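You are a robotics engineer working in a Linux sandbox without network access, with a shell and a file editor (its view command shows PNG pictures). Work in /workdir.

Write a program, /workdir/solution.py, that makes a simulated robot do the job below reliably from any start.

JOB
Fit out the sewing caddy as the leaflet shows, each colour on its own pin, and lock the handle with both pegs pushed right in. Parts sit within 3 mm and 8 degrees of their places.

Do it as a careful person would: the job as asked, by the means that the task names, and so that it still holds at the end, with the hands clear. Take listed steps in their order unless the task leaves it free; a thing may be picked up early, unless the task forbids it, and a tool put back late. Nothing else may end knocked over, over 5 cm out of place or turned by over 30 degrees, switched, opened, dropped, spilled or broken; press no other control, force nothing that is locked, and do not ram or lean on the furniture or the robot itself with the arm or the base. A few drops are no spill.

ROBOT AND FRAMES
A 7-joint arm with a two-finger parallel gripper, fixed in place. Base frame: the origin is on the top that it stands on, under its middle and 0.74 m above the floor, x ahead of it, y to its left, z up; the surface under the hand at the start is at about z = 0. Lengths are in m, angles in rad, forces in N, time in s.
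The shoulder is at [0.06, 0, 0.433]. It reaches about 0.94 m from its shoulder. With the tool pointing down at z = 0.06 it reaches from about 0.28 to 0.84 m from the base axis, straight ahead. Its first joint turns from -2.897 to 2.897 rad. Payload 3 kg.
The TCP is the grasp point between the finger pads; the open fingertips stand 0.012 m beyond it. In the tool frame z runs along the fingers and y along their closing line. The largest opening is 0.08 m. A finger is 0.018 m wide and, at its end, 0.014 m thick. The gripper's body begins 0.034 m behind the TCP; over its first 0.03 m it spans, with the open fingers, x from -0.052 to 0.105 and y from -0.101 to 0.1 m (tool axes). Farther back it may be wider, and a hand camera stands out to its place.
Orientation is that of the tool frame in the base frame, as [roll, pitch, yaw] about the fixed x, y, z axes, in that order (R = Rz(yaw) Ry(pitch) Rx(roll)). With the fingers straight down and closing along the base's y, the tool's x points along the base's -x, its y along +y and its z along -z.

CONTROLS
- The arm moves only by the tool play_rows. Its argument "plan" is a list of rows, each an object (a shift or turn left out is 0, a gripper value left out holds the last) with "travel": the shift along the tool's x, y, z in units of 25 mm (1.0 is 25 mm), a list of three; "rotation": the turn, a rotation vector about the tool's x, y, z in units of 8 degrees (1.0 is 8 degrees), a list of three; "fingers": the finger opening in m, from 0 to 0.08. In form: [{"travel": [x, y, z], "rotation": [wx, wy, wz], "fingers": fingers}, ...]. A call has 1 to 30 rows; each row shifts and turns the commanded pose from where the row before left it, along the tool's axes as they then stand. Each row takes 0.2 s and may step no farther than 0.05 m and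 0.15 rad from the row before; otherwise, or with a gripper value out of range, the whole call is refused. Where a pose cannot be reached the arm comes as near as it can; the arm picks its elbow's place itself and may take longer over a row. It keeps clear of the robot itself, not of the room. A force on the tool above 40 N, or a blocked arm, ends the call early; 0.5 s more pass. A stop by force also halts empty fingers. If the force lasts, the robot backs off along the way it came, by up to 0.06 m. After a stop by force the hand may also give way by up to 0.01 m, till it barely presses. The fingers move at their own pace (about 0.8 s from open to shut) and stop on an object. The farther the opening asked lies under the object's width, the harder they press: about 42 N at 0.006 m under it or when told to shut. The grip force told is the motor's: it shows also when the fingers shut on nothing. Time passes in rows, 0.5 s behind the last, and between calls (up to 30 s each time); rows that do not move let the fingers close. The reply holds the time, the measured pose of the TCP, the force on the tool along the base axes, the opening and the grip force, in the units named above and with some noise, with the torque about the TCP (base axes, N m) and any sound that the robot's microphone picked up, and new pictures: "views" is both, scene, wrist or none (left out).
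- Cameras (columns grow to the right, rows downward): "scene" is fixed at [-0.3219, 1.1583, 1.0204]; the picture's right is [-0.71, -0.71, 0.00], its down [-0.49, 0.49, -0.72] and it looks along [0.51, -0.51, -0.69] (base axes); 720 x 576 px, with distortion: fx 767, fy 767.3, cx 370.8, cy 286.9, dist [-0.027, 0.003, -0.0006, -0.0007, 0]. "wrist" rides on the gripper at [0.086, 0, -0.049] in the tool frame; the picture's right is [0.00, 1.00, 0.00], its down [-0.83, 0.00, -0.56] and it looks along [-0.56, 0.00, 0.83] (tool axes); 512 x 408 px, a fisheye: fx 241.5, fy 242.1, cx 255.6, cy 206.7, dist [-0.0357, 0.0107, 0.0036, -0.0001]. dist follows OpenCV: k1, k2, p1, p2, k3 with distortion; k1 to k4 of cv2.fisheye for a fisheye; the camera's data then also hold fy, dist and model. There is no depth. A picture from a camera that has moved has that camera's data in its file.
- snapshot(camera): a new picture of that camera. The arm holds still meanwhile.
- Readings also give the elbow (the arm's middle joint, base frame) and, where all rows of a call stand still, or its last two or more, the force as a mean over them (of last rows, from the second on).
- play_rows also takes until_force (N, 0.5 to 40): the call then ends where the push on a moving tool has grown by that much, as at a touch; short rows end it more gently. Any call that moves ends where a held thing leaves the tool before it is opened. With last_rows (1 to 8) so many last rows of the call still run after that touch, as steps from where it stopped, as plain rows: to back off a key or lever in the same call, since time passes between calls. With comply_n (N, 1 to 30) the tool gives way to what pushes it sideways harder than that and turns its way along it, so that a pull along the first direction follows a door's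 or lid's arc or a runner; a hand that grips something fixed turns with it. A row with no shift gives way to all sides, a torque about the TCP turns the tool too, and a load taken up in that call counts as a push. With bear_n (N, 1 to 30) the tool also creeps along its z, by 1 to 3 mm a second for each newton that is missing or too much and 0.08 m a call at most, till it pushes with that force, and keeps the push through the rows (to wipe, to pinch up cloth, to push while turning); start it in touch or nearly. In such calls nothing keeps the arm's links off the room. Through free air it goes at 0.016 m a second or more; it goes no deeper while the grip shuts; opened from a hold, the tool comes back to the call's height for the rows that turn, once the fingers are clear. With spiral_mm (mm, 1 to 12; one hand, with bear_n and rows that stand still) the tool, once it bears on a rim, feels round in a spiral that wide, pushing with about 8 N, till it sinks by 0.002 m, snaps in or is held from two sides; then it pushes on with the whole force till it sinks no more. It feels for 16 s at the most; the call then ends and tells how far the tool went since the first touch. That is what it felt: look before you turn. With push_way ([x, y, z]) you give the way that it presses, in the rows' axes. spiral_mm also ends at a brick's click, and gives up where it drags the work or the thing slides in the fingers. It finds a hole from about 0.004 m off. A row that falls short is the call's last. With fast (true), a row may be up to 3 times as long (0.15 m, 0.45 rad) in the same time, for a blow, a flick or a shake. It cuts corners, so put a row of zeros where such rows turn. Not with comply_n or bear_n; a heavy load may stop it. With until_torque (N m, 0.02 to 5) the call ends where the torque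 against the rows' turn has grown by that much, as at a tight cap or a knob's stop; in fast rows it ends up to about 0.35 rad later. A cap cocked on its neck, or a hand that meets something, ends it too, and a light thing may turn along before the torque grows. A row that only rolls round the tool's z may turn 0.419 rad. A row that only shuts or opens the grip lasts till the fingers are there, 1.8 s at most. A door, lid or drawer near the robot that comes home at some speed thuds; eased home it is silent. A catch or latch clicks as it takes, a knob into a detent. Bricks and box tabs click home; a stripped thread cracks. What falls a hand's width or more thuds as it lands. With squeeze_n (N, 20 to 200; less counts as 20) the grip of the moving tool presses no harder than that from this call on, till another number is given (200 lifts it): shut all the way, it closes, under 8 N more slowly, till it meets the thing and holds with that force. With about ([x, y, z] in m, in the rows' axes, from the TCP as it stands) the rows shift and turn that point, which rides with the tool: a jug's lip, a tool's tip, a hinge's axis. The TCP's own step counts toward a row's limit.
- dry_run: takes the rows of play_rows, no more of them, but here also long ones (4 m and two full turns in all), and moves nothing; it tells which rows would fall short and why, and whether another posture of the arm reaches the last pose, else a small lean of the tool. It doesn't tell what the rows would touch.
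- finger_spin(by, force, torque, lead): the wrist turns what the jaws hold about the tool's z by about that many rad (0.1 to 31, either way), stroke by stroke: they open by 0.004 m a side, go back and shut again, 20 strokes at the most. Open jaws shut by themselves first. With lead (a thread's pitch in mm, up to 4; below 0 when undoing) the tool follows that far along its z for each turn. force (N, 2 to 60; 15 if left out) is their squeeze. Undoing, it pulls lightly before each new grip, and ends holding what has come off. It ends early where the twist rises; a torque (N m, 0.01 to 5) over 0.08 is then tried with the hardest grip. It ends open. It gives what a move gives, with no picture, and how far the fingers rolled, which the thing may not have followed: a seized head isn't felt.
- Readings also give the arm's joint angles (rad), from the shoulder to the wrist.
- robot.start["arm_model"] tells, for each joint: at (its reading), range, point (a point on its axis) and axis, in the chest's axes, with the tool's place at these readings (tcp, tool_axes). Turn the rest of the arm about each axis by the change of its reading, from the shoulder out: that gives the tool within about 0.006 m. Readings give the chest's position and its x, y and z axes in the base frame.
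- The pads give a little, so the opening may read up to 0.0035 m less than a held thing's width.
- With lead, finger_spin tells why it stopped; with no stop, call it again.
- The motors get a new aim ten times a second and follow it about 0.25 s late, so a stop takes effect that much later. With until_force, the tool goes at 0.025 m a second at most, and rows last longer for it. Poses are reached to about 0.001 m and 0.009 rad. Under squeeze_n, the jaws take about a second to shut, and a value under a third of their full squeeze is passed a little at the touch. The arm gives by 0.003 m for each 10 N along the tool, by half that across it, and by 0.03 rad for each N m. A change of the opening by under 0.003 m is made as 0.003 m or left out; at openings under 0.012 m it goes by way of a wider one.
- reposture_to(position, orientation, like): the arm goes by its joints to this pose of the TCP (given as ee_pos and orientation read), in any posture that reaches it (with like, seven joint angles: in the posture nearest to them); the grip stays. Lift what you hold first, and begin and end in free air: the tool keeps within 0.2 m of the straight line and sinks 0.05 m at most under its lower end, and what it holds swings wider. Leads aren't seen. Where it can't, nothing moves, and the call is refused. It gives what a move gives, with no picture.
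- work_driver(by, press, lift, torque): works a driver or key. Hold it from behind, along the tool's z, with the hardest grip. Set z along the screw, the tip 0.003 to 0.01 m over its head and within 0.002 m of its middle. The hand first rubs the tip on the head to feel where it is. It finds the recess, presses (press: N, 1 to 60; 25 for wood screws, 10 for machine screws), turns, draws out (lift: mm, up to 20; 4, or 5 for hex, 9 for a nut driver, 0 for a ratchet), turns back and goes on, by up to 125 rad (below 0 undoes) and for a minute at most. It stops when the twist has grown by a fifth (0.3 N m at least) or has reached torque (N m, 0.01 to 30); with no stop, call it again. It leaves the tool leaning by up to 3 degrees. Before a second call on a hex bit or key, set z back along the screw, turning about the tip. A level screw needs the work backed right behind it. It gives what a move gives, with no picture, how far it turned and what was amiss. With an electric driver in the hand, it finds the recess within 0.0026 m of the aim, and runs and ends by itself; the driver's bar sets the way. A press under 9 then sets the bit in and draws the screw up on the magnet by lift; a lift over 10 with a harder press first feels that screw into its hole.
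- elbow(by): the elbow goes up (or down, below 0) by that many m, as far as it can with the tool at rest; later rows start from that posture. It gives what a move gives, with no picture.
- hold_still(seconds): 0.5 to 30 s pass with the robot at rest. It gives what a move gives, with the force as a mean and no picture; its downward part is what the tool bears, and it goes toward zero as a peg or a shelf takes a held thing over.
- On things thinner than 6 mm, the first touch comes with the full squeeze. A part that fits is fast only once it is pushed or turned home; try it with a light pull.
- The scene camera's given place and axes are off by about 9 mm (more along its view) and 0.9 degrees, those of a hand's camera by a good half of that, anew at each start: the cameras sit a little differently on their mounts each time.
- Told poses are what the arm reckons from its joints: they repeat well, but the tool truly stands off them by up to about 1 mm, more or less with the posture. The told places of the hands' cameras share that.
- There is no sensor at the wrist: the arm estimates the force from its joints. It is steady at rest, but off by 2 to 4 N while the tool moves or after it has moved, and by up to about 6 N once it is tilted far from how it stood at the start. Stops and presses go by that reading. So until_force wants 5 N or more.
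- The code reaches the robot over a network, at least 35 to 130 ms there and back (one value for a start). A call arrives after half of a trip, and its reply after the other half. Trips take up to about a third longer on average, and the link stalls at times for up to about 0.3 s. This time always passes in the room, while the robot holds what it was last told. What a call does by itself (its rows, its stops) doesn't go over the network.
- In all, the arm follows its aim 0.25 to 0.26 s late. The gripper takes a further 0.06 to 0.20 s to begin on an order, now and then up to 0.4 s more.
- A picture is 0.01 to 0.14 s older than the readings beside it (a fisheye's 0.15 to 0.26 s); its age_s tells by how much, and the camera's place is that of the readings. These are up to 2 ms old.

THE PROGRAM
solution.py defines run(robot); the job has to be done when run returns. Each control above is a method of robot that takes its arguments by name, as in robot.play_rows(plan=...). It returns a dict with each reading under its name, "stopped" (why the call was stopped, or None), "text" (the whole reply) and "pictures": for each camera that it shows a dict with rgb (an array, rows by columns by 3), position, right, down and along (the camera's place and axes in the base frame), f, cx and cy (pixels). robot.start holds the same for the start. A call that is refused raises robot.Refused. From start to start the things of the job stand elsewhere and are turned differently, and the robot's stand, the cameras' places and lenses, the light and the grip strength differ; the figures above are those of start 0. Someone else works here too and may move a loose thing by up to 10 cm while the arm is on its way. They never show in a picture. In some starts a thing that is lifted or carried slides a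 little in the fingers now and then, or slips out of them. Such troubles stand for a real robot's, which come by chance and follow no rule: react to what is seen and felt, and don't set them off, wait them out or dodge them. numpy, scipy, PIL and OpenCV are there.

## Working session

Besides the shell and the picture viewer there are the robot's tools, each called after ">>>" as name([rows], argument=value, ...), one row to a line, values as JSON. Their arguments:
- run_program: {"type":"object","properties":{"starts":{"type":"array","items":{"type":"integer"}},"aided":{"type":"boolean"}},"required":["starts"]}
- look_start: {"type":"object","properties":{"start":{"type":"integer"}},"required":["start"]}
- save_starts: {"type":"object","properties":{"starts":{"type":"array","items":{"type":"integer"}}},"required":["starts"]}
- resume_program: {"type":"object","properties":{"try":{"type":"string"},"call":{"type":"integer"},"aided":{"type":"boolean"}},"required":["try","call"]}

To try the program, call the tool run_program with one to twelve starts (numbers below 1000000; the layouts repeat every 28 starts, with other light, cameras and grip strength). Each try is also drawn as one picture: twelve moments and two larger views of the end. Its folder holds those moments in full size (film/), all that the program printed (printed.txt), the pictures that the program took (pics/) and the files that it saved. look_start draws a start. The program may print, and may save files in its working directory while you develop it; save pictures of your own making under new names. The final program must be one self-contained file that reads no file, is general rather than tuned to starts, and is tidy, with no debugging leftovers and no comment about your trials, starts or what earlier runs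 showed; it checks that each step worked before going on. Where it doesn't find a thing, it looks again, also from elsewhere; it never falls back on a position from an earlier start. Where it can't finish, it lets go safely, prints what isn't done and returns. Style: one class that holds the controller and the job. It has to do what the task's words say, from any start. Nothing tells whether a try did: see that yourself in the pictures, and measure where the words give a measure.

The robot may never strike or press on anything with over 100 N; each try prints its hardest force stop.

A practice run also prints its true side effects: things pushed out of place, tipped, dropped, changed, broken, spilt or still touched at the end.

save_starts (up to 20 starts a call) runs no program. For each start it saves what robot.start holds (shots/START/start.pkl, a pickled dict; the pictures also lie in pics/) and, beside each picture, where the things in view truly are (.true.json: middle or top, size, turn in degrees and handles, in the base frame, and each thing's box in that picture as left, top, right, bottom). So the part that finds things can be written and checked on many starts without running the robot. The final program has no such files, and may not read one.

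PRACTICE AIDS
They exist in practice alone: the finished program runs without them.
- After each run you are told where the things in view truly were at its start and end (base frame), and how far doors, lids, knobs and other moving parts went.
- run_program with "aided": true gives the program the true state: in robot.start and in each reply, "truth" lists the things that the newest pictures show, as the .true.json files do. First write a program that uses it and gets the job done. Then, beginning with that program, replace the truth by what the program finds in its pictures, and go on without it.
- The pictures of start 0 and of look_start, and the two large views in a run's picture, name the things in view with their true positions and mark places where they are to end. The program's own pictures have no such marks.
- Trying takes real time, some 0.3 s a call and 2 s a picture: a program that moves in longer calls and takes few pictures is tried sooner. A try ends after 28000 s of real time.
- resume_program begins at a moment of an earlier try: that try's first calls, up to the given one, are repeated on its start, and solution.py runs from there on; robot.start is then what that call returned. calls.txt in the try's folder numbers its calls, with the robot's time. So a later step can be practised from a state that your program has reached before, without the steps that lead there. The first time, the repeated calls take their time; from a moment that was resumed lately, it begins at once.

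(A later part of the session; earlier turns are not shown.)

```bash
cd /workdir/dev; cat src/40_fit.py src/42_find.py
```

```text
    # ------------------------------------------------------------ seeing

    def view_of(self, picture, on_hand=True):
        """Prepares a picture. For the hand's camera, its told place and the tool's reading are averaged."""
        light = cv2.GaussianBlur((picture["rgb"].astype(np.float32) / 255) ** GAMMA, (0, 0), 0.6)
        tool = blend(self.tool, told_camera(picture) @ inverse(self.told_mount), 0.5) if on_hand else self.tool
        tones = tones_of(light)
        if on_hand not in self.tints:
            self.tints[on_hand] = mat_tone(tones)
        return SimpleNamespace(
            lens=picture, light=light, tones=tones - self.tints[on_hand], grain=grain_of(light), on_hand=on_hand,
            tool=tool, opening=self.opening, nudge=np.zeros(6),
            slack=slack(0.2, 0.2, 0.07, 0.07) if on_hand else slack(10, 15, 1, 1))

    def look(self):
        """A picture of the hand's camera, taken at rest."""
        self.lead([self.aim] * 2, views="wrist")
        return self.view_of(self.reply["pictures"]["wrist"])

    def camera(self, view):
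        return (view.tool @ self.mount if view.on_hand else told_camera(view.lens)) @ twist(view.nudge)

    @staticmethod
    def placed(item, view):
        return view.tool @ item.pose if item.held else item.pose

    def in_sight(self, points, view):
        """Which points lie in the picture and behind no known thing."""
        camera, lens = self.camera(view), view.lens
        pixels, eye = project(lens, camera, points), camera[:3, 3]
        seen = ((pixels > 4) & (pixels < np.array(view.light.shape[1::-1]) - 5)).all(1)
        if view.on_hand:
            seen &= norm(pixels - (lens["cx"], lens["cy"]), axis=1) < 1.01 * lens["f"]
        screens = [(other.shape, self.placed(other, view)) for other in self.things
                   if other.pose is not None and other is not self.table and other is not self.rests]
        for shape, where in screens + [(BODY, view.tool), (fingers(view.opening), view.tool)]:
            rays = points[seen] - eye
            seen[seen] = cast(shape, where, eye, unit(rays))[0] > norm(rays, axis=1) - 1.5 * MM
        return seen

    def edges(self, item, view, spacing=3.5):
        """The visible points and directions of a thing's outline, about `spacing` pixels apart."""
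        if item is self.caddy:
            self.follow_caddy()
        where, eye = self.placed(item, view), self.camera(view)[:3, 3]
        away = max(norm(apply(where, item.shape.middle) - eye), 1.2 * item.shape.radius)
        points, tangents = outline(item.shape, where, eye, spacing * away / view.lens["f"])
        points = apply(where, points)
        seen = self.in_sight(points, view)
        return points[seen], tangents[seen] @ where[:3, :3].T

    def match(self, view, camera, points, tangents, reach):
        """Finds the best edge within `reach` pixels across each outline point.

        Gives how far it is, how that changes as the point moves, and how much it is to be trusted.
        """
        pixels = project(view.lens, camera, points)
        spans = (project(view.lens, camera, points[:, None] + 1e-6 * np.eye(3)) - pixels[:, None]) / 1e-6
        ways = unit((spans * tangents[..., None]).sum(1))
        normals = ways[:, ::-1] * (1, -1)
        ticks = np.arange(-reach - 1, reach + 1.01, 0.5)
        lines = pixels[:, None] + ticks[:, None] * normals[:, None]
        profile = sum(sample(view.light, lines + side * ways[:, None]) for side in (-1.2, 0, 1.2)) / 3
        profile /= (profile.mean((1, 2), keepdims=True) + 0.003) ** 0.7
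        slope = norm(profile[:, 2:] - profile[:, :-2], axis=2)
        before, peak, after = slope[:, :-2], slope[:, 1:-1], slope[:, 2:]
        merit = peak * (peak >= before) * (peak > after) * np.exp(-2 * (ticks[2:-2] / reach) ** 2)
        best = np.arange(len(points)), merit.argmax(1)
        between = 0.25 * (before - after)[best] / ((before - 2 * peak + after)[best] - 1e-9)
        offsets = ticks[2:-2][best[1]] + np.clip(between, -0.5, 0.5)
        trust = np.clip((peak[best] - 0.04) / 0.16, 0, 1) * (merit[best] > 0) / (1 + (4 * offsets / reach) ** 2)
        return offsets, (spans * normals[:, None]).sum(2), trust

    def refine(self, slacks, views, reaches=(4, 3, 2, 1.5), calibrate=False):
        """Fits things, given as pairs with their slack, to the edges in the views.

        With `calibrate`, the place of the hand's camera is fitted too, helped by the finger pads.
        """
        sigma = np.concatenate([given for _, given in slacks] + [view.slack for view in views]
                               + [slack(6, 8, 0.7, 0.7) if calibrate else FIXED])
        moved = np.array([np.zeros(6) for _ in slacks] + [view.nudge for view in views] + [np.zeros(6)])
        for reach in reaches:
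            normal, pull = np.diag(sigma ** -2), -moved.ravel() / sigma ** 2
            pivots = [pose(place=apply(item.pose, item.shape.middle)) for item, _ in slacks]
            for j, view in enumerate(views, len(slacks)):
                marks = [(*self.edges(item, view), i, item.held) for i, (item, _) in enumerate(slacks)]
                if calibrate and view.on_hand:
                    points, tangents = pad_edges(view.opening)
                    marks.append((apply(view.tool, points), tangents @ view.tool[:3, :3].T, None, True))
                for points, tangents, i, held in marks:
                    camera = view.tool @ self.mount if held and view.on_hand else self.camera(view)
                    offsets, slopes, trust = self.match(view, camera, points, tangents, reach)
                    jacobian = np.zeros((len(points), len(moved), 6))
                    if i is not None:
                        jacobian[:, i] = levers(view.tool @ pivots[i] if held else pivots[i], points, slopes)
                    jacobian[:, j] = -levers(camera, points, slopes) * (not held)
                    jacobian[:, -1] = -levers(camera, points, slopes) * view.on_hand
                    jacobian = jacobian.reshape(-1, len(sigma))
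                    normal += jacobian.T @ (jacobian * trust[:, None])
                    pull += jacobian.T @ (trust * offsets)
            steps = np.linalg.solve(normal, pull).reshape(-1, 6)
            moved += steps
            for (item, _), pivot, step in zip(slacks, pivots, steps):
                item.pose = pivot @ twist(step) @ inverse(pivot) @ item.pose
            for view, nudge in zip(views, moved[len(slacks):]):
                view.nudge = nudge.copy()
            self.mount = self.mount @ twist(steps[-1])

    # ------------------------------------------------------------ finding

    def colour_match(self, item, view, offsets):
        """How well a thing's faces show their colours, less what shows of its own colour around it."""
        camera, where, shape = self.camera(view), self.placed(item, view), item.shape
        eye, middle = camera[:3, 3], apply(where, shape.middle)
        rays = unit(apply(along(middle - eye, middle), DISC * shape.radius) - eye)
        depth, faces = cast(shape, where, eye, rays)
        spots = eye + rays * np.where(faces < 0, norm(middle - eye), depth)[:, None]
        seen = self.in_sight(spots, view)
        spots, faces, rays = spots[seen], faces[seen], rays[seen]
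        if shape is THIMBLE:
            dull = mirrored(shape, where, spots, faces, rays)[:, 2] < 0
            faces[dull & (np.array(shape.colours)[faces] == "shine")] = -1
        tones = sample(view.tones, project(view.lens, camera, spots + offsets[:, None]))
        colours = np.array([COLOURS[name] for name in shape.colours])
        inside = likeness(tones[:, faces >= 0], colours[faces[faces >= 0]]).sum(1)
        beside = likeness(tones[:, faces < 0], np.array(COLOURS[item.mark[0]])).sum(1) if item.mark else 0
        return inside / ((faces >= 0).sum() + beside + 1)

    def agreement(self, item, views, offsets=np.zeros((1, 3)), by_edges=0.5):
        """How well the views show the thing, from 0 to 1, with its pose shifted by each of the offsets."""
        edge, colour, count = np.zeros(len(offsets)), np.zeros(len(offsets)), 0
        for view in views:
            points, tangents = self.edges(item, view, max(2.5, 60 * item.shape.radius))
            if len(points) > 4:
                camera = self.camera(view)
                ahead, pixels = (project(view.lens, camera, points + step * tangents) for step in (1e-5, 0))
                dx, dy = unit(ahead - pixels).T
                grain = sample(view.grain, project(view.lens, camera, points + offsets[:, None]))
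                edge += (grain * np.c_[dx * dx - dy * dy, 2 * dx * dy]).sum((1, 2))
                colour += self.colour_match(item, view, offsets) * len(points)
                count += len(points)
        return np.maximum(edge, 0) ** by_edges * colour ** (1 - by_edges) / (count + 6 * len(views) + 1)

    def best_of(self, item, views, guesses, offsets, keep=3, by_edges=0.5):
        """Tries the guesses, each shifted by all the offsets, and gives the best poses."""
        tried = []
        for item.pose in guesses:
            scores = self.agreement(item, views, offsets, by_edges)
            tried.append((scores.max(), shift(*offsets[scores.argmax()]) @ item.pose))
        return [where for _, where in sorted(tried, key=lambda pair: -pair[0])[:keep]]

    def polish(self, item, views, guesses, freedom):
        """Fits the thing from each guess and keeps the best; gives its agreement."""
        fitted = []
        for item.pose in guesses:
            self.refine([(item, freedom)], views, (5, 4, 3, 2))
            fitted.append((self.agreement(item, views)[0], item.pose))
        score, item.pose = max(fitted, key=lambda pair: pair[0])
        return score

    def ground_plan(self, views, heights):
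        """Level grids round the robot, and a function that tells how the views agree on a colour there."""
        grid = np.stack(np.meshgrid(*GROUND, heights, indexing="ij"), -1)
        points, sightings, voters = grid.reshape(-1, 3), [], np.full(grid.size // 3, 0.5)
        within = self.mat.pose is None or distance(WORKPLACE, self.mat.pose, points) < 0
        for view in views:
            camera = self.camera(view)
            near = np.flatnonzero(within & (norm(points - camera[:3, 3], axis=1) < (0.55 if view.on_hand else 3)))
            near = near[self.in_sight(points[near], view)]
            sightings.append((near, sample(view.tones, project(view.lens, camera, points[near]))))
            voters[near] += 1

        def votes(colour):
            total = np.zeros(len(points))
            for seen, tones in sightings:
                total[seen] += likeness(tones, np.array(COLOURS[colour]))
            return (total / voters).reshape(grid.shape[:3]).max(2)

        return grid[:, :, 0] * (1, 1, 0), votes

    @staticmethod
    def best_oblong(grid, evidence, half, hollow=(0, 0)):
        """The level pose at which an oblong of this half length and width, less a hollow, covers most evidence."""
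        ticks = np.arange(-round(norm(half) / CELL), round(norm(half) / CELL) + 1) * CELL
        window, fits = np.dstack(np.meshgrid(ticks, ticks, indexing="ij")), []
        for spin in (turn("z", angle) for angle in np.arange(0, 180, 1.5) * DEG):
            outer, inner = ((np.abs(window @ spin[:2, :2]) < size).all(2).astype(float) for size in (half, hollow))
            sums = cv2.filter2D(evidence, -1, outer - inner)
            fits.append((sums.max(), shift(*grid.reshape(-1, 3)[sums.argmax()]) @ spin))
        return max(fits, key=lambda fit: fit[0])[1]

    def find_mat(self, views):
        """Finds the mat and, by the leaflet on it, which way it faces; gives the lesser agreement."""
        self.set_mat(None)
        grid, votes = self.ground_plan(views, [MAT_TOP * MM])
        evidence, fits = votes("mat") - 0.7 * votes("table") - 0.05, []
        for where in self.best_oblong(grid, evidence, MAT.boxes[1, 1, :2]) @ HALF_TURNS:
            self.set_mat(where)
            fits.append((min(self.agreement(item, views, by_edges=0)[0] for item in (self.mat, self.leaflet)), where))
        score, where = max(fits, key=lambda fit: fit[0])
        self.set_mat(where)
        return score

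    def set_mat(self, where):
        self.mat.pose = self.table.pose = self.rests.pose = where
        self.leaflet.pose = None if where is None else where @ LEAFLET_ON_MAT

    def find_caddy(self, views):
        """Finds the caddy afresh by its rim, the same way round as before if it is known; tells whether it shows."""
        last, self.caddy.pose = self.caddy.pose, None
        self.follow_caddy()
        grid, votes = self.ground_plan(views, [MAT_TOP * MM + CADDY_OUTSIDE[2] - 3 * MM])
        places = self.best_oblong(grid, ridges(votes("walnut")), CADDY_OUTSIDE[:2], CADDY_INSIDE) @ HALF_TURNS
        guesses = [shift(z=7.5 * MM) @ place @ turn("z", k * DEG) for place in places for k in (-3, 0, 3)
                   if last is None or gap(place, last)[1] < 90 * DEG]
        guesses = self.best_of(self.caddy, views, guesses, 3 * SQUARE)
        score = self.polish(self.caddy, views, guesses, slack(5, 3, 2, 3))
        if score < SEEN:
            self.caddy.pose = last
        self.follow_caddy()
        return score >= SEEN

    def follow_caddy(self):
        for part in self.parts:
            if part.fitted is not None:
                part.pose = None if self.caddy.pose is None else self.caddy.pose @ part.fitted

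    def find_pads(self, views):
        """Sets the hand's camera roughly, so that the dark pads show where they should."""
        ticks = np.arange(-15, 15.1, 1.5) * MM
        offsets, contrast = np.array(list(product(ticks, repeat=3))), 0
        for view in views:
            points = pad_edges(view.opening)[0] - offsets[:, None]
            outer, inner = (sample(view.tones[..., 2], project(view.lens, self.mount, points + side * PAD_NORMALS))
                            for side in SIDES)
            contrast = contrast + (outer - inner).mean(1)
        self.mount = shift(*offsets[contrast.argmax()]) @ self.mount
        self.refine([], views, (3, 2), calibrate=True)

    def ground(self, points):
        """How high the table, the mat, its rests or the caddy are at these points."""
        eye = points.mean(0) + 3 * UP
        rays = unit(points - eye)
        return eye[2] + rays[:, 2] * np.min([cast(item.shape, item.pose, eye, rays)[0]
                                             for item in (self.table, self.mat, self.rests, self.caddy)], 0)

    def rested(self, part, axis, place):
        """The pose of a small part with its axis that way, its mark over the place and its foot on the ground."""
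        where = along(axis, place - part.mark[1] * MM * axis)
        return shift(z=self.ground(place[None])[0] - apply(where, part.points)[:, 2].min()) @ where

    def vacant(self, places, heights):
        """Which places have no known part, nor the leaflet or the robot's stand, at any of these heights."""
        columns = np.array([places + height * UP for height in heights])
        return np.all([distance(other.shape, other.pose, columns, 0.01).min(0) > 4 * MM for other in self.obstacles()
                       if other.name not in ("table", "mat", "rests", "caddy")], 0)

    def on_mat(self, points):
        return distance(MAT, self.mat.pose, points * (1, 1, 0) + 7 * MM * UP) < 0

    def over_caddy(self, points):
        return (np.abs(apply(inverse(self.caddy.pose), points)[..., :2]) < CADDY_INSIDE).all(-1)

    def blobs(self, part, grid, votes):
        """The places where a small part's colour shows most as a patch of its size, clear of known things."""
        votes, size = cv2.GaussianBlur(votes(part.mark[0]), (0, 0), 0.7), round(part.shape.radius / CELL) + 1
        ring = cv2.circle(np.zeros((2 * size + 1,) * 2, np.uint8), (size, size), size, 1)
        votes, places = (votes - 0.85 * cv2.dilate(votes, ring)).ravel(), grid.reshape(-1, 3)
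        votes *= self.vacant(places, np.arange(0.012, 0.1, 0.015)) * (1 - 0.6 * self.over_caddy(places))
        for _ in range(5):
            best = votes.argmax()
            yield places[best], votes[best]
            votes[norm(places - places[best], axis=1) < 18 * MM] = 0

    def fit_small(self, part, views, place):
        """Fits a small part in any attitude that it could keep at this place; gives its agreement."""
        rough = [self.rested(part, axis, place) for axis in [UP, *SPINS[::3, :3, 0]]]
        mark = part.mark[1] * MM * UP
        place = apply(self.best_of(part, views, rough, 6 * SQUARE, keep=1, by_edges=0.2)[0], mark)
        level = np.ptp(self.ground(place + part.shape.radius * SPINS[:, :3, 0])) < 2 * MM
        guesses = [self.rested(part, axis, place) for axis in ATTITUDES[:2 + len(SPINS) if level else None]]
        fits = []
        for guess in self.best_of(part, views, guesses, 2.5 * CUBE, keep=4):
            score, axis = self.polish(part, views, [guess], LOOSE), part.pose[:3, 2]
            if abs(axis[2]) > np.cos((30 if level else 6) * DEG):
                upright = self.rested(part, UP * np.sign(axis[2]), apply(part.pose, mark))
                score = self.polish(part, views, [upright], RESTING)
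            elif abs(axis[2]) > 0.25:
                score *= 0.6 if level else 0.9
            if distance(CADDY, self.caddy.pose, apply(part.pose, part.points)).min() < -3 * MM:
                score *= 0.5
            if part.shape is PEG and self.over_caddy(part.pose[:3, 3]):
                score *= 0.6
            where, part.pose = part.pose, None
            fits.append((score * self.vacant(apply(where, [mark]), [0])[0], where))
        score, part.pose = max(fits, key=lambda fit: fit[0])
        return score

    def find_small(self, part, views, plan):
        """Tries the part's last place, then the likeliest patches of its colour; gives the best agreement."""
        fits, places = [], list(self.blobs(part, *plan))
        if part.last is not None:
            places.insert(0, (apply(part.last, part.mark[1] * MM * UP) * (1, 1, 0), max(places[0][1], 0.01)))
        for place, strength in places:
            if fits and (fits[-1][0] > SURE or strength < 0.25 * fits[0][2]):
                break
            fits.append((self.fit_small(part, views, place), part.pose, strength))
        score, part.pose, _ = max(fits, key=lambda fit: fit[0] * max(fit[2], 0) ** 0.2)
        return score

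    def find_long(self, part, views):
        """Finds a divider or the handle standing in its rest or under its last place; failing that, anywhere."""
        def fit(guess, freedom):
            guesses = [guess @ turn("z", k * DEG) for k in (-4, -2, 0, 2, 4)]
            guesses = self.best_of(part, views, guesses, 2.5 * SQUARE, keep=2)
            return self.polish(part, views, guesses, freedom), part.pose

        guesses = [self.mat.pose @ part.rest]
        if part.last is not None:
            guesses.append(shift(*part.last[:2, 3], MAT_TOP * MM) @ turn("z", np.arctan2(*part.last[1::-1, 0])))
        fits = [fit(guess, slack(2, 0.5, 1, 2)) for guess in guesses]
        if max(score for score, _ in fits) < SURE:
            part.pose = None
            top = MAT_TOP * MM + part.points[:, 2].max() - 5 * MM
            grid, votes = self.ground_plan(views, [top])
            evidence = votes(part.shape.colours[0]) * self.vacant(grid, [top]) * self.on_mat(grid)
            where = self.best_oblong(grid, ridges(evidence), (part.points[:, 0].max(), 5 * MM))
            fits.append(fit(shift(z=MAT_TOP * MM) @ where, slack(4, 1, 1, 3)))
        score, part.pose = max(fits, key=lambda pair: pair[0])
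        return score

    def fit_seated(self, part, views):
        """Fits a part as being in its seat at any depth, a divider also with one end up; gives its agreement."""
        seat = self.caddy.pose @ part.seat
        axis, tips = seat[:3, 2], np.linspace(-0.5, 0.5, 9) * part.entry / part.points[:, 0].max()
        guesses = [seat @ shift(z=4 * MM) @ turn("y", tip) for tip in (tips if "divider" in part.name else [0])]
        guesses = self.best_of(part, views, guesses, np.arange(-4, part.entry / MM)[:, None] * MM * axis, keep=2)
        return self.polish(part, views, guesses, np.r_[0.4 * MM + 3 * MM * np.abs(axis), [2 * DEG] * 3])

    def find_parts(self, parts, views):
        """Finds these parts in the views; those that don't show are left without a pose."""
        for part in parts:
            part.pose = None
        plan = self.ground_plan(views, np.array([12, 25, 45, 70]) * MM)
        for part in sorted(parts, key=lambda part: -part.shape.radius):
            fits = [(self.find_small(part, views, plan) if part.mark else self.find_long(part, views), part.pose)]
            if part.last is not None and gap(part.last, self.caddy.pose @ part.seat)[0] < part.entry + 0.03:
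                fits.append((1.2 * self.fit_seated(part, views), part.pose))
            score, where = max(fits, key=lambda fit: fit[0])
            part.sure = score > SURE and abs(where[2, 2]) > 0.99 and part.shape is not THIMBLE
            part.pose, part.last = (where, where) if score > SEEN else (None, part.last)

    def track(self, item, views, ways, freedom):
        """Refits a thing that may have slid a little along these ways; gives its agreement."""
        offsets = np.array(list(product(range(-7, 8), repeat=len(ways)))) @ ways * 1.5 * MM
        scores = self.agreement(item, views, offsets @ views[0].tool[:3, :3].T if item.held else offsets)
        slid = shift(*offsets[scores.argmax()]) @ item.pose
        score = self.polish(item, views, [item.pose], freedom)
        stayed = item.pose
        if gap(slid, stayed)[0] > 1.5 * MM and (better := self.polish(item, views, [slid], freedom)) > 1.12 * score:
            return better
        item.pose = stayed
        return score
```

```bash
cd /workdir/dev; cat src/45_look.py src/50_plan.py
```

```text
    # ------------------------------------------------------------ looking round

    def look_at(self, target, away, side, slope):
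        """A list of one picture of a level frame's origin, from that side; empty if the hand can't get there."""
        ray = (target @ turn("z", side * DEG) @ turn("y", slope * DEG))[:3, 2]
        goals = along(-ray, target[:3, 3] + away * ray) @ SPINS @ inverse(GAZE)
        cost, joints = self.rate(goals[:, None], self.opening)
        cost += 0.15 * np.abs(joints - self.joints).max(1)
        for best in np.argsort(cost)[:3]:
            if np.isfinite(cost[best]) and self.reach(goals[best], joints[best]):
                return [self.look()]
        return []

    def look_round(self, point, away):
        target = pose(self.mat.pose[:3, :3], point)
        return [view for side in (-45, 45, 135, 225)
                for view in self.look_at(target, away, side, 30) or self.look_at(target, away + 0.03, side, 10)]

    def tour(self):
        """Pictures of the whole workplace; the fingers' changing gap helps to place the camera."""
        views = []
        for ((x, y), away, side, slope), opening in zip(TOUR, TOUR_OPENINGS):
            if abs(opening - self.opening) > 5 * MM:
                self.grip(opening)
            views += self.look_at(self.mat.pose @ shift(x * MM, y * MM, 0.02), away * MM, side, slope)
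        require(len(views) > 3, "the hand cannot get round the mat")
        return views

    def locate_mat(self):
        """Finds the mat in the scene's picture, with the arm moved aside if need be."""
        picture = self.robot.start["pictures"]["scene"]
        for aside in (0.25, -0.25, 0, None):
            self.tints.clear()
            if self.find_mat([self.view_of(picture, on_hand=False)]) > 0.12:
                return
            self.set_mat(None)
            require(aside is not None, "the mat is not to be seen")
            goal = shift(*HUB) @ shift(0, aside, 0.4) @ turn("y", np.pi)
            self.travel(goal, self.postures(goal[None])[0][0])
            picture = self.robot.snapshot(camera="scene")["pictures"]["scene"]

    def survey(self):
        """Finds the mat, the caddy and the parts, and learns how the hand's camera sits."""
        self.locate_mat()
        for part in self.parts:
            part.pose = None if part.mark else self.mat.pose @ part.rest
        views = self.tour()
        self.find_pads(views)
        require(self.find_mat(views) > 0.12, "the mat is not to be seen from the hand")
        guesses = [self.mat.pose @ turn("z", k * DEG) for k in (-1, 0, 1)]
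        self.polish(self.mat, views, self.best_of(self.mat, views, guesses, 3 * SQUARE, keep=1), slack(5, 0.3, 0.1, 1))
        self.set_mat(self.mat.pose)
        require(self.find_caddy(views), "the caddy is not to be seen")
        self.refine([(self.caddy, slack(3, 2, 2, 1))], views, (4, 3, 2, 1.5), calibrate=True)
        self.find_parts(self.parts, views)
        self.pair_pegs()
        return True

    def pair_pegs(self):
        """Gives each peg the seat at its own end of the caddy."""
        one, other = self.parts[-2:]
        ends = [0 if peg.pose is None else (inverse(self.caddy.pose) @ peg.pose)[0, 3] for peg in (one, other)]
        if ends[0] < ends[1]:
            one.seat, other.seat = other.seat, one.seat

    def lose(self, part, why):
        part.last, part.pose, part.sure = part.pose, None, False
        raise RuntimeError(f"the {part.name} {why}")

    def search(self, part):
        """Looks round a part's last place, then over the mat, then round the rest of the table."""
        self.grip(0.08)
        if part.last is not None:
            target = apply(part.last, part.shape.middle) * (1, 1, 0) + 0.02 * UP
            away = part.shape.radius + (0.2 if part.pose is None else 0.14)
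            self.find_parts([part], self.look_round(target, away))
        if part.pose is None:
            self.find_parts([part], self.tour())
        for place in apply(self.mat.pose, OUTSKIRTS):
            if part.pose is None:
                self.find_parts([part], self.look_round(place, 0.27))
        require(part.pose is not None, f"the {part.name} is not to be seen")

    def check_caddy(self, views):
        """Refits the caddy, or finds it anew if it has been moved."""
        last = self.caddy.pose
        if self.track(self.caddy, views, np.eye(3)[:2], STEADY) < SEEN:
            self.caddy.pose = last
            self.move(shift(z=max(0.2 - self.aim[2, 3], 0.03)) @ self.aim)
            self.find_caddy(self.look_round(last[:3, 3], 0.33))
            raise RuntimeError("the caddy was not where it had been")
        self.follow_caddy()

    # ------------------------------------------------------------ planning

    def best_way(self, part, places, paths, opening, extra=0):
        cost, joints = self.rate(np.stack(paths, 1), opening, part)
        best = np.argmin(cost + extra)
        return Way((cost + extra)[best], places[best], paths[0][best], joints[best], opening)

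    def best_pick(self, part, hold):
        """The best way to take the part with this hold; where room is short, with less play and finer turns.

        A divider may be rocked a little in its rests, which lets the hand lean off what is near.
        """
        def way_to(turns, play, extra):
            places = (part.pose @ turns[:, None] @ part.alike).reshape(-1, 4, 4)
            goals = places @ hold.pose
            paths = [*(goals @ shift(z=-HOVER * share) for share in (1, 0.5, 0.2)), shift(z=0.04) @ goals, goals]
            return self.best_way(part, places, paths, hold.width + play, extra)

        if "divider" in part.name:
            return way_to(ROCKS, 2 * PLAY, np.arange(6) > 1)
        way = way_to(FINE_SPINS[:1], PLAY, 0)
        return way if np.isfinite(way.cost) else way_to(FINE_SPINS[:3 if part.mark else 1], PLAY / 2, 3)

    def best_place(self, part, hold, errand):
        """The best of an errand's places to bring the part to, coming along its z or from above."""
        goals = errand.places @ hold.pose
        backs = [errand.places @ shift(z=errand.entry * share) @ hold.pose for share in (1, 0.5)]
        first = errand.places @ shift(z=errand.entry + 12 * MM) @ hold.pose if errand.entry else shift(z=0.02) @ goals
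        paths = [first, *backs, shift(z=0.04) @ first, goals @ shift(z=-0.03), goals]
        return self.best_way(part, errand.places, paths, hold.width + 5 * MM, errand.extra)

    def plan(self, part, errands):
        """The hold and the errand that together cost least, or None."""
        picks, best = {}, Plan(np.inf, None, None, None)
        tilts = [hold.cost + tilt_cost(part.pose @ part.alike @ hold.pose).min() for hold in part.holds]
        floors = [(tilt + errand.cost + tilt_cost(errand.places @ hold.pose).min(), k, errand)
                  for k, (tilt, hold) in enumerate(zip(tilts, part.holds)) for errand in errands]
        for floor, k, errand in sorted(floors, key=lambda row: row[0]):
            if floor + 0.3 >= best.cost:
                break
            hold = part.holds[k]
            if k not in picks:
                picks[k] = self.best_pick(part, hold)
            cost = hold.cost + picks[k].cost + errand.cost
            if cost < best.cost:
                cost += self.best_place(part, hold, errand).cost
                best = min(best, Plan(cost, hold, picks[k], errand), key=lambda plan: plan.cost)
        return best if best.hold else None

    def seating(self, part):
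        """The errand of bringing the part to its seat. A peg stops short, for the hand to clear the handle."""
        short = 10 * MM * (part.shape is PEG)
        return Errand(0, self.caddy.pose @ part.seat @ shift(z=short) @ part.alike[:len(SPINS)], part.entry - short)

    def free_spots(self, part, hand=None):
        """Level poses on the mat, first those where the part is most clear of things and of a hand at this pose."""
        spots = (self.mat.pose @ SPOTS[:, None] @ (SPINS[:1] if part.mark else SPINS[:12:2])).reshape(-1, 4, 4)
        points = apply(spots, part.points[::len(part.points) // 60])
        points = np.hstack([points, points * (1, 1, 0) + 40 * MM * UP])
        reach = norm((spots[:, :3, 3] - self.pivots[0])[:, :2], axis=1)
        way = norm(spots[:, :3, 3] - (self.tool if part.held else part.pose)[:3, 3], axis=1)
        cost = np.where(self.on_mat(points).all(1), (reach - 0.5) ** 2 / 2 + way / 16, np.inf)
        for other in self.obstacles() + [thing("hand", PALM, hand)] * (hand is not None):
            if other is not part and other is not self.mat and other is not self.table:
                ample = 0.04 if other is self.rests or other is self.leaflet and not part.mark else 0.14
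                room = distance(other.shape, other.pose, points, ample).min(1)
                cost += np.where(room > 6 * MM, (1 - room / ample) ** 2 * ample, np.inf)
        return spots[[k for k in np.argsort(cost)[:36:3] if np.isfinite(cost[k])]]

    def regrasp_costs(self, part, places):
        """How hard it is, from each of these places on the mat, to take the part with a hold that suits its seat."""
        seats, costs = self.seating(part).places, []
        tilts = np.array([tilt_cost(places[0] @ part.alike @ hold.pose) + tilt_cost(seats @ hold.pose).min()
                          for hold in part.holds])
        for k, variant in np.argwhere(tilts < tilts.min() + 0.01):
            if part.holds[k].cost < 3:
                goals = places @ part.alike[variant] @ part.holds[k].pose
                paths = np.stack([goals @ shift(z=-HOVER), goals], 1)
                costs.append(self.rate(paths, part.holds[k].width + PLAY, part)[0])
        return np.min(costs, 0)

    def shifting(self, part, hand=None):
        """Errands of putting the part down in a free spot: upright or on its side, or nearly so."""
        tipping = np.arctan2(part.points[:, 0].max(), part.shape.middle[2])
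        stands = [(0, 0), (1.5, 0.3 * tipping), (3.5, 0.55 * tipping), (5, 90 * DEG), (7, 106 * DEG)]
        stands = [(0, 90 * DEG)] if part.shape is PEG else stands if part.mark else stands[:1]
        spots, turns, errands = self.free_spots(part, hand), SPINS[::6] if part.mark else HALF_TURNS, []
        for k in range(0, len(spots), 3):
            frames, extra = (spots[k:k + 3, None] @ SPINS[::2 if part.mark else len(SPINS)]).reshape(-1, 4, 4), 0
            for cost, tilt in stands:
                places = frames @ shift(z=-apply(turn("y", tilt), part.points)[:, 2].min()) @ turn("y", tilt)
                if tilt == 90 * DEG:
                    extra = self.regrasp_costs(part, places).repeat(len(turns))
                places = (places[:, None] @ turns).reshape(-1, 4, 4)
                errands.append(Errand(7 + cost + k / 2 + 8 * part.shifts, places, 0, extra))
        return errands

    def effort(self, part):
        """The least cost of taking the part, with any hold, plus the least of seating it, with any other."""
        pick = place = np.inf
        for hold in part.holds:
            if hold.cost < pick:
                pick = min(pick, hold.cost + self.best_pick(part, hold).cost)
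            if hold.cost < place:
                place = min(place, hold.cost + self.best_place(part, hold, self.seating(part)).cost)
        return pick + place

    def best_plan(self, part):
        """Straight to the seat if that is easy; else a stop on the mat, for a better hold, is weighed too."""
        plan = self.plan(part, [self.seating(part)])
        if part.shifts < 4 and (plan.cost > 7 if plan else np.isfinite(self.effort(part))):
            plan = self.plan(part, [self.seating(part), *self.shifting(part)])
        return plan

    def shoving(self, step):
        """The best way for the parted fingertips to come up to the caddy's wall, to push it by this step."""
        wall = shift(*-unit(step) * CADDY_OUTSIDE + 35 * MM * UP) @ turn("z", np.arctan2(step[1], step[0]))
        leans = np.array([shift(-14 * MM) @ turn("y", lean) for lean in LEANS])
        goals = (self.caddy.pose @ wall @ leans[:, None] @ HALF_TURNS @ FLIP @ shift(z=-12 * MM)).reshape(-1, 4, 4)
        return self.best_way(None, goals, [goals @ shift(z=-HOVER * share) for share in (1, 0.5, 0)], 0.04)

    def shove_cost(self, part, step):
        """How hard it is to push the caddy by this step, and after that to fit the part and the pegs."""
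        cost, where = self.shoving(step).cost, self.caddy.pose
        self.caddy.pose = where @ shift(*step)
        self.follow_caddy()
        footprint = apply(self.caddy.pose, skin(CADDY, 8 * MM)) * (1, 1, 0) + 14 * MM * UP
        loose = [other for other in self.parts if other.fitted is None and other.pose is not None]
        if any(distance(other.shape, other.pose, footprint).min() < 0 for other in (self.rests, self.leaflet, *loose)):
            cost = np.inf
        for other in loose:
            if np.isfinite(cost) and (other is part or other.shape is PEG):
                cost += min(self.effort(other), np.inf if other is part else 50)
        self.caddy.pose = where
        self.follow_caddy()
        return cost
```

```bash
cd /workdir/dev; cat src/60_hand.py src/70_job.py; cat devtail.py; cat mk.sh; cat src/x_all.py x_all.py 2>/dev/null
```

```text
    # ------------------------------------------------------------ handling

    def take(self, part, plan):
        """Picks the part up, after a last look at it."""
        _, hold, width = plan.hold
        variant = inverse(part.pose) @ plan.pick.where
        self.grip(plan.pick.opening)
        self.travel(plan.pick.first, plan.pick.joints)
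        if self.track(part, [self.look()], np.eye(3)[:2], RESTING) < SEEN:
            self.lose(part, "is not where it had been")
        goal = part.pose @ variant @ hold
        self.move(goal @ shift(z=-HOVER / 2), rest=1)
        self.feel(goal, 2 * MM, 8)
        if gap(self.tool, goal)[0] > 3 * MM:
            self.lose(part, "cannot be got at")
        self.grip(0)
        if not -4.5 * MM < self.opening - width < 4.5 * MM:
            self.lose(part, "did not come between the fingers")
        part.pose = twist(untwist(inverse(self.tool) @ goal) * (1, 0, 1, 0, 1, 0)) @ inverse(hold)
        part.held = True
        self.move(shift(z=36 * MM) @ self.aim, pace=3 * MM, rest=0)

    def let_go(self, part):
        part.pose, part.held = self.tool @ part.pose, False

    def release(self, part):
        self.let_go(part)
        self.grip(self.opening + 6 * MM)
        self.move(self.aim @ shift(z=-40 * MM), pace=4 * MM)

    def check_hold(self, part, views):
        require(self.track(part, views, np.eye(3)[::2], IN_HAND) > SEEN, f"the {part.name} sits badly in the fingers")

    def carry(self, part, errands):
        """Carries the held part to just before the best of the errands' places, and gives that place."""
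        hold = Hold(0, inverse(part.pose), self.opening)
        ways = [(self.best_place(part, hold, errand), errand.cost) for errand in errands]
        way = min(ways, key=lambda pair: pair[0].cost + pair[1])[0]
        require(np.isfinite(way.cost), f"the hand cannot bring the {part.name} to its place")
        self.travel(way.first, way.joints)
        return way.where

    def insert(self, part):
        """Carries the part to its seat and puts it in, feeling round if it meets a rim.

        A long part goes in with a swirl: with one end on a rim it would tip in the fingers unfelt.
        """
        errand = self.seating(part)
        seat, entry = inverse(self.caddy.pose) @ self.carry(part, [errand]), errand.entry

        def goal(back, aside=(0, 0)):
            return self.caddy.pose @ seat @ shift(*aside, back) @ inverse(part.pose)

        def short():
            return (inverse(self.caddy.pose @ seat) @ self.tool @ part.pose)[2, 3]

        for aside in [None, *PROBES[part.tries:]]:
            views = [self.look()]
            self.check_caddy(views)
            self.check_hold(part, views)
            if aside is None:
                self.move(goal(entry + 4 * MM), pace=2 * MM)
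                continue
            self.move(goal(entry + 3 * MM, aside), pace=2 * MM)
            swirl = zip(np.linspace(entry + 1 * MM, entry - 9 * MM, len(SWIRL)), aside + 1.2 * MM * unit(SWIRL))
            if part.mark or self.lead([goal(*row) for row in swirl] + [goal(entry - 9 * MM, aside)], until_force=18):
                self.feel(goal(-1 * MM, aside), 1.5 * MM, 14 if part.shape is PEG else 8)
            if short() < max(entry - 6 * MM, entry / 2) + 2 * MM * (part.shape is PEG):
                for force in (12, 18, 24):
                    if short() > 1.5 * MM:
                        self.lead([goal(short() - 2.5 * MM, beside) for beside in [*SWIRL, (0, 0), (0, 0)]])
                        self.feel(goal(-force * GIVE), 1.5 * MM, force)
                part.tries, part.presses = part.tries + 1, 0
                return self.release(part)
            self.move(goal(entry + 4 * MM, aside), pace=2 * MM)
        raise RuntimeError(f"the {part.name} does not go in")

    def set_down(self, part, *errands):
        place = self.carry(part, errands)
        self.track(part, [self.look()], np.eye(3)[::2], IN_HAND)
        goal = place @ inverse(part.pose)
        self.move(shift(z=8 * MM) @ goal, pace=3 * MM)
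        self.feel(shift(z=-1.5 * MM) @ goal, 1 * MM, 6)
        self.release(part)
        part.pose, part.last, part.sure, part.shifts = place, place, False, part.shifts + 1

    def press(self, part):
        """Pushes a part that has started in its seat home, with the shut fingertips.

        The push from above reaches well past the seat, as a caddy that overhangs the mat rocks away.
        """
        back, opening = self.off_seat(part)[1], 8 * MM * (part.shape is BOBBIN)
        errand = Errand(0, self.caddy.pose @ part.seat @ part.alike[:len(SPINS)], max(back, 1 * MM))
        top = shift(20 * MM * (part.shape is CROSS_DIVIDER), 0, part.points[:, 2].max())
        holds = [top @ turn("y", lean) @ FLIP @ shift(-8 * MM * np.sign(lean), 0, -11 * MM) for lean in LEANS]
        way, hold = min(((self.best_place(part, Hold(0, hold, opening - 5 * MM), errand), hold) for hold in holds),
                        key=lambda pair: pair[0].cost)
        require(np.isfinite(way.cost), f"the fingers cannot get behind the {part.name}")
        self.grip(opening)
        self.travel(way.first, way.joints)
        self.move(way.where @ shift(z=back + 4 * MM) @ hold, pace=3 * MM)
        self.feel(way.where @ shift(z=-(6 if part.shape is PEG else 16) * MM) @ hold, 1 * MM, 18 + 6 * bool(part.presses))
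        part.presses += 1
        self.move(way.first, pace=3 * MM)
        self.grip(0.06)
        self.move(self.aim @ shift(z=-30 * MM))

    def shove(self, step):
        """Pushes the caddy over the mat by this step, and finds it again."""
        way = self.shoving(step)
        self.grip(way.opening)
        self.travel(way.first, way.joints)
        self.move(way.where, pace=4 * MM)
        self.caddy.shoved, step = True, self.caddy.pose[:3, :3] @ step
        self.feel(shift(*step + 5 * MM * unit(step)) @ way.where, 2 * MM, 28)
        self.move(shift(*-8 * MM * unit(step)) @ self.aim, pace=3 * MM)
        self.move(self.aim @ shift(z=-HOVER), pace=5 * MM)
        self.grip(0.08)
        self.caddy.pose = shift(*step) @ self.caddy.pose
        self.follow_caddy()
        require(self.find_caddy(self.look_round(self.caddy.pose[:3, 3], 0.32)), "the caddy is not to be seen")

    def off_seat(self, part):
        """How far the part is beside its seat, how far its higher end is back from it, and how far it is askew."""
        where = inverse(self.caddy.pose @ part.seat) @ part.pose
        offsets = apply(where, part.ends) - part.shape.middle
        askew = max(slant((where @ part.alike)[:, :3, 2]).min(), 0 if part.mark else np.arccos(min(abs(where[0, 0]), 1)))
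        return np.array([norm(offsets.mean(0)[:2]), offsets[:, 2].max(), askew])

    def is_home(self, part, leeway=1):
        limits = np.array([2.5 * MM, 1.2 * MM if part.shape is PEG else 2 * MM, 6 * DEG])
        return (self.off_seat(part) < leeway * limits).all()

    def check_seat(self, part):
        """Measures how the part that was just let go sits; a long one or a peg is looked at from its side too."""
        views = [self.look()]
        if not part.mark or part.shape is PEG:
            target = self.caddy.pose @ part.seat @ shift(*part.shape.middle)
            target[:3, :3] = self.caddy.pose[:3, :3] if part.mark else target[:3, :3]
            away = 0.16 if part.mark else 0.22
            views += self.look_at(target, away, -90, 40) or self.look_at(target, away, 90, 40)
        self.check_caddy(views)
        if self.fit_seated(part, views) < SEEN:
            self.lose(part, "is not in its seat")
        part.last = part.pose

    # ------------------------------------------------------------ the job

    def make_way(self, part):
        """Moves off the one loose part that keeps the hand from this one or from its seat, or else the caddy."""
        ends = np.array([where[:3, 3] + height * UP for where in (part.pose, self.caddy.pose @ part.seat)
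                         for height in (0.03, 0.1)])
        loose = [other for other in self.parts if other is not part and other.fitted is None and other.pose is not None]
        for other in sorted(loose, key=lambda other: distance(other.shape, other.pose, ends, 0.5).min())[:4]:
            where, other.pose = other.pose, None
            plan = self.best_plan(part)
            other.pose = where
            if plan := plan and self.plan(other, self.shifting(other, plan.pick.where @ plan.hold.pose)):
                self.take(other, plan)
                self.set_down(other, plan.errand)
                return self.search(other)
        part.sure = False
        costs = [np.inf if self.caddy.shoved else self.shove_cost(part, step) for step in SHOVES]
        require(np.isfinite(min(costs)), f"there is no way to grasp the {part.name}")
        self.shove(SHOVES[np.argmin(costs)])

    def advance(self, part):
        """Does the next thing that the part needs."""
        started = (self.off_seat(part) < (3 * MM, part.entry - (2 if part.mark else 5) * MM, 10 * DEG)).all()
        if started and (part.presses < 2 or part.shape is PEG):
            self.press(part)
        elif plan := self.best_plan(part):
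            self.take(part, plan)
            if not plan.errand.entry:
                return self.set_down(part, plan.errand)
            self.insert(part)
        else:
            return self.make_way(part)
        self.check_seat(part)

    def recover(self):
        """Gets the hand free after a mishap, putting down what it holds."""
        for part in self.in_hand():
            self.set_down(part, *self.shifting(part))
        if self.tool[2, 3] < 0.15:
            self.grip(self.opening + PLAY)
            self.feel(self.aim @ shift(z=-40 * MM), 4 * MM, 15)

    def persist(self, step, *arguments):
        """Repeats a step till it tells that it is done, starting afresh after each mishap."""
        self.whim, troubled = 0, False
        for _ in range(ATTEMPTS):
            try:
                if troubled:
                    self.recover()
                troubled = False
                if step(*arguments):
                    return
            except RuntimeError as mishap:
                print(f"Trying again: {mishap}.")
                self.whim, troubled = self.whim + 0.7, True
        raise RuntimeError("no attempt is left")

    def install(self, part):
        """Takes a part one step nearer to its seat; tells whether it is home."""
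        if not part.sure:
            self.search(part)
            part.sure = True
        if not self.is_home(part):
            self.advance(part)
        if part.sure and self.is_home(part):
            part.fitted = inverse(self.caddy.pose) @ part.pose
        return part.fitted is not None

    def inspect(self):
        """Looks the caddy over from all sides, and marks the parts that no longer sit right."""
        self.grip(0.08)
        views = self.look_round(apply(self.caddy.pose, (0, 0, 0.04)), 0.26)
        require(len(views) > 1, "the hand cannot get round the caddy")
        self.check_caddy(views)
        for part in [part for part in self.parts if part.fitted is not None]:
            if self.fit_seated(part, views) < SEEN / 2 or not self.is_home(part, leeway=2):
                part.last, part.fitted, part.sure = part.pose, None, False
        return True

    def fit_out(self, parts):
        """Installs these parts in their order, and sees to it that they have stayed in place."""
        for looked_over in (False, True):
            if looked_over:
                self.persist(self.inspect)
            for part in parts:
                if part.fitted is None:
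                    self.persist(self.install, part)

    def retire(self):
        """Lets go of what is still held, where it is safe, and lifts the hand clear."""
        try:
            self.recover()
        except RuntimeError:
            for part in self.in_hand():
                self.feel(shift(z=-self.tool[2, 3]) @ self.aim, 4 * MM, 6)
                self.release(part)
        self.feel(shift(z=max(0.2 - self.tool[2, 3], 0.02)) @ self.aim, 5 * MM, 15)

    def run(self):
        try:
            self.persist(self.survey)
            self.fit_out(self.parts[:-3])
            self.fit_out(self.parts)
        except RuntimeError as mishap:
            print(f"Giving up: {mishap}.")
        with suppress(RuntimeError):
            self.retire()
        left = [part.name for part in self.parts if part.fitted is None]
        print(f"Not fitted: {', '.join(left)}." if left else "The caddy is fitted out and its handle locked.")


def run(robot):
    CaddyFitter(robot).run()

import pickle, time, traceback, functools, warnings
warnings.filterwarnings('ignore',message='Gimbal')
np.set_printoptions(precision=1,suppress=True,linewidth=200)
def fmt(T):
    return np.r_[T[:3,3]*1e3,np.degrees(Rotation.from_matrix(T[:3,:3]).as_euler('xyz'))]
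def truth(r):
    T=r.get('truth',[]);return T['things'] if isinstance(T,dict) else T
def mat_from_truth(T):
    g={t['name']:t for t in T}
    l=np.array(g['long divider']['centre']);h=np.array(g['carrying handle']['centre'])
    yaw=np.arctan2(*(h-l)[1::-1])-np.arctan2(-105,-338)
    return shift(l[0],l[1],0)@turn('z',yaw)@shift(0,-0.0155,0)
def caddy_truth(T):
    c=[t for t in T if t['name']=='sewing caddy'][0]
    return shift(*c['centre'])@turn('z',c['yaw']*DEG)@shift(z=-0.033)
NAMES={'sewing caddy':'caddy','pincushion':'pincushion','steel thimble':'thimble','needle case':'needle case','wound bobbin':'bobbin','carrying handle':'handle','locking peg':'peg','long divider':'long divider','cross divider':'cross divider',**{c+' cotton reel':c+' reel' for c in PINS}}
LOG,STATES,TRACE=[],[],[None]
def say(*a):
    if TRACE[0]:print(*a,file=TRACE[0],flush=True)
class Proxy:
    def __init__(s,robot):
        s.r=robot;s.start=robot.start;s.Refused=robot.Refused;s.keep('start',{},robot.start)
    def keep(s,name,kw,reply):
        r=dict(reply);r['pictures']={}
        for k,p in (reply.get('pictures') or {}).items():
            p['call']=len(LOG);r['pictures'][k]={**p,'rgb':cv2.imencode('.png',p['rgb'],[cv2.IMWRITE_PNG_COMPRESSION,1])[1]}
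        LOG.append((name,kw,r))
        odd=[k[:60] for k in reply if 'out of reach' in k]+[str(reply[k])[:60] for k in reply if 'sound' in k and reply[k]]
        if reply.get('stopped') or odd:say('      #%d'%(len(LOG)-1),name,(reply.get('stopped') or '')[:70],odd or '','F',reply.get('wrist_force'))
    def __getattr__(s,name):
        def call(**kw):
            try:reply=getattr(s.r,name)(**kw)
            except s.Refused as e:
                say('      REFUSED',name,str(e)[:150]);LOG.append((name,kw,{'refused':str(e)}));raise
            s.keep(name,kw,reply);return reply
        return call
def err(F,item,view=None):
    if isinstance(view,list):view=view[0]
    """estimate less truth, in mm"""
    if item.pose is None:return 'none'
    W=F.placed(item,view or SimpleNamespace(tool=F.tool));c=apply(W,item.shape.middle if item is not F.caddy else (0,0,.033))
    for _,_,r in LOG[::-1]:
        T=[t for t in truth(r) if NAMES.get(t['name'])==item.name] if r.get('pictures') else []
        if T:
            t=min(T,key=lambda t:norm(c-t['centre']))
            dy=(np.degrees(np.arctan2(W[1,0],W[0,0]))-t['yaw']+90)%180-90
            return 'err%s tilt %.0f/%.0f'%((c-t['centre'])*1e3,np.degrees(slant(W[:3,2])),t['tilt'])+('' if item.mark else ' dyaw %.1f'%dy)
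        if view is not None and r.get('pictures'):break
    return 'at%s tilt %.0f'%((c*1e3).round(),np.degrees(slant(W[:3,2])))
def state(F,tag,items,views):
    STATES.append(dict(call=len(LOG)-1,tag=tag,items=[F.things.index(i) if False else [k for k,t in enumerate(F.things) if t is i][0] for i in items],mount=F.mount,tints=dict(F.tints),
        views=[(v.lens.get('call',0),v.on_hand,v.nudge.copy()) for v in views],things=[{k:v for k,v in vars(t).items() if k in('pose','held','last','sure','fitted','shifts','seat','tries','presses','shoved')} for t in F.things]))
    return 's%d'%(len(STATES)-1)
def wrap(name,before=None,after=None):
    if not hasattr(CaddyFitter,name):return
    f=getattr(CaddyFitter,name)
    @functools.wraps(f)
    def g(F,*a,**k):
        t=time.process_time()
        if before:before(F,*a)
        r=f(F,*a,**k)
        F.cpu=time.process_time()-t
        if after:after(F,r,*a)
        return r
    setattr(CaddyFitter,name,g)
def now(F):return '#%d t%.0f'%(len(LOG)-1,F.reply['time'])
def tilt_of(T):return np.degrees(slant(-T[:3,2]))
def dump():pickle.dump((LOG,STATES),open('log.pkl','wb'))
def traced():
    wrap('install',lambda F,p:say('==',p.name,now(F),state(F,'install',[p],[])),lambda F,r,p:say('  ->',r,'cpu %.0f'%F.cpu))
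    wrap('inspect',lambda F:say('== inspect',now(F),state(F,'inspect',[],[])),lambda F,r:say('  -> cpu %.0f'%F.cpu,[p.name for p in F.parts if p.fitted is None]))
    wrap('fit_seated',None,lambda F,r,p,V:say('    seat',p.name,'%.2f'%r,np.array(F.off_seat(p))*(1e3,1e3,1/DEG),err(F,p,V[0]),state(F,'seat',[p],V)))
    for n in 'take insert press set_down search shift_aside make_way'.split():
        wrap(n,lambda F,p,*a,n=n:say(' ',n,p.name,now(F),state(F,n,[p],[])))
    wrap('shove',lambda F,d:say('  shove',d*1e3,now(F),fmt(inverse(F.mat.pose)@F.caddy.pose),state(F,'shove',[F.caddy],[])),lambda F,r,d:say('   ->',fmt(inverse(F.mat.pose)@F.caddy.pose)))
    wrap('recover',lambda F:say('  recover',now(F)))
    wrap('plan',None,lambda F,r,p,*a:say('  plan',p.name,'cpu %.0f'%F.cpu,r and 'cost %.1f hold %s pick cost %.1f tilt %.0f errand %.1f'%(r.cost,fmt(r.hold.pose).round(),r.pick.cost,tilt_of(r.pick.first),r.errand.cost)))
    wrap('take',None,lambda F,r,p,*a:say('    width %.1f force %s'%(F.opening*1e3,F.reply['gripper_force'])))
    wrap('track',None,lambda F,r,p,v,*a:say('    track',p.name,'held'*p.held,'%.2f'%r,err(F,p,v),state(F,'track',[p],v)))
    wrap('find_parts',None,lambda F,r,P,V:[say('    found',state(F,'find',P,V),'cpu %.0f'%F.cpu)]+[say('     ',p.name,'%.2f'%(F.agreement(p,V)[0] if p.pose is not None else 0),err(F,p)) for p in P])
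    wrap('find_caddy',None,lambda F,r,V:say('    caddy',err(F,F.caddy),state(F,'caddy',[F.caddy],V)))
    wrap('release',lambda F,p:say('    release',now(F),'off',np.array(F.off_seat(SimpleNamespace(**{**vars(p),'pose':F.tool@p.pose})))*(1e3,1e3,1/DEG),'F',F.reply['wrist_force']))
    wrap('lose',lambda F,p,why:say('    LOSE',p.name,why,now(F),state(F,'lose',[p],[])))
    global require
    def require(c,o):
        if not c:say('    FAIL',o);raise RuntimeError(o)
def dev_run(robot,job=None):
    TRACE[0]=open('trace.txt','w');traced();F=CaddyFitter(Proxy(robot))
    try:(job or CaddyFitter.run)(F)
    except Exception:
        say(traceback.format_exc());print(traceback.format_exc()[-400:])
    finally:say('END',now(F),'cpu %.0f'%time.process_time());state(F,'end',[],[]);dump()
def resumed(robot,run,k,job=None):
    """goes on from state k of a run (resume_program at that state's call)"""
    L,S=pickle.load(open(f'/workdir/runs/{run}/log.pkl','rb'));st=S[k];first=dict(L[0][2]);now_=robot.start
    first['pictures']={k:{**p,'rgb':cv2.imdecode(p['rgb'],1)} for k,p in first['pictures'].items()}
    class R:
        start=first
        def __getattr__(s,n):return getattr(robot,n)
    def go(F):
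        F.mount,F.tints=st['mount'],dict(st['tints']);F.robot.keep('resume',{},now_);F.note(now_);F.aim=F.tool
        for t,d in zip(F.things,st['things']):vars(t).update(d)
        (job(F) if job else F.fit_out(F.parts))
    dev_run(R(),go)
#!/bin/bash
cd /workdir/dev; if [ -n "$1" ]; then cat src/*.py devtail.py "$@" > ../solution.py; else cat src/*.py > ../solution.py; fi
python -m py_compile ../solution.py && wc -l ../solution.py
def run(robot):dev_run(robot)
```

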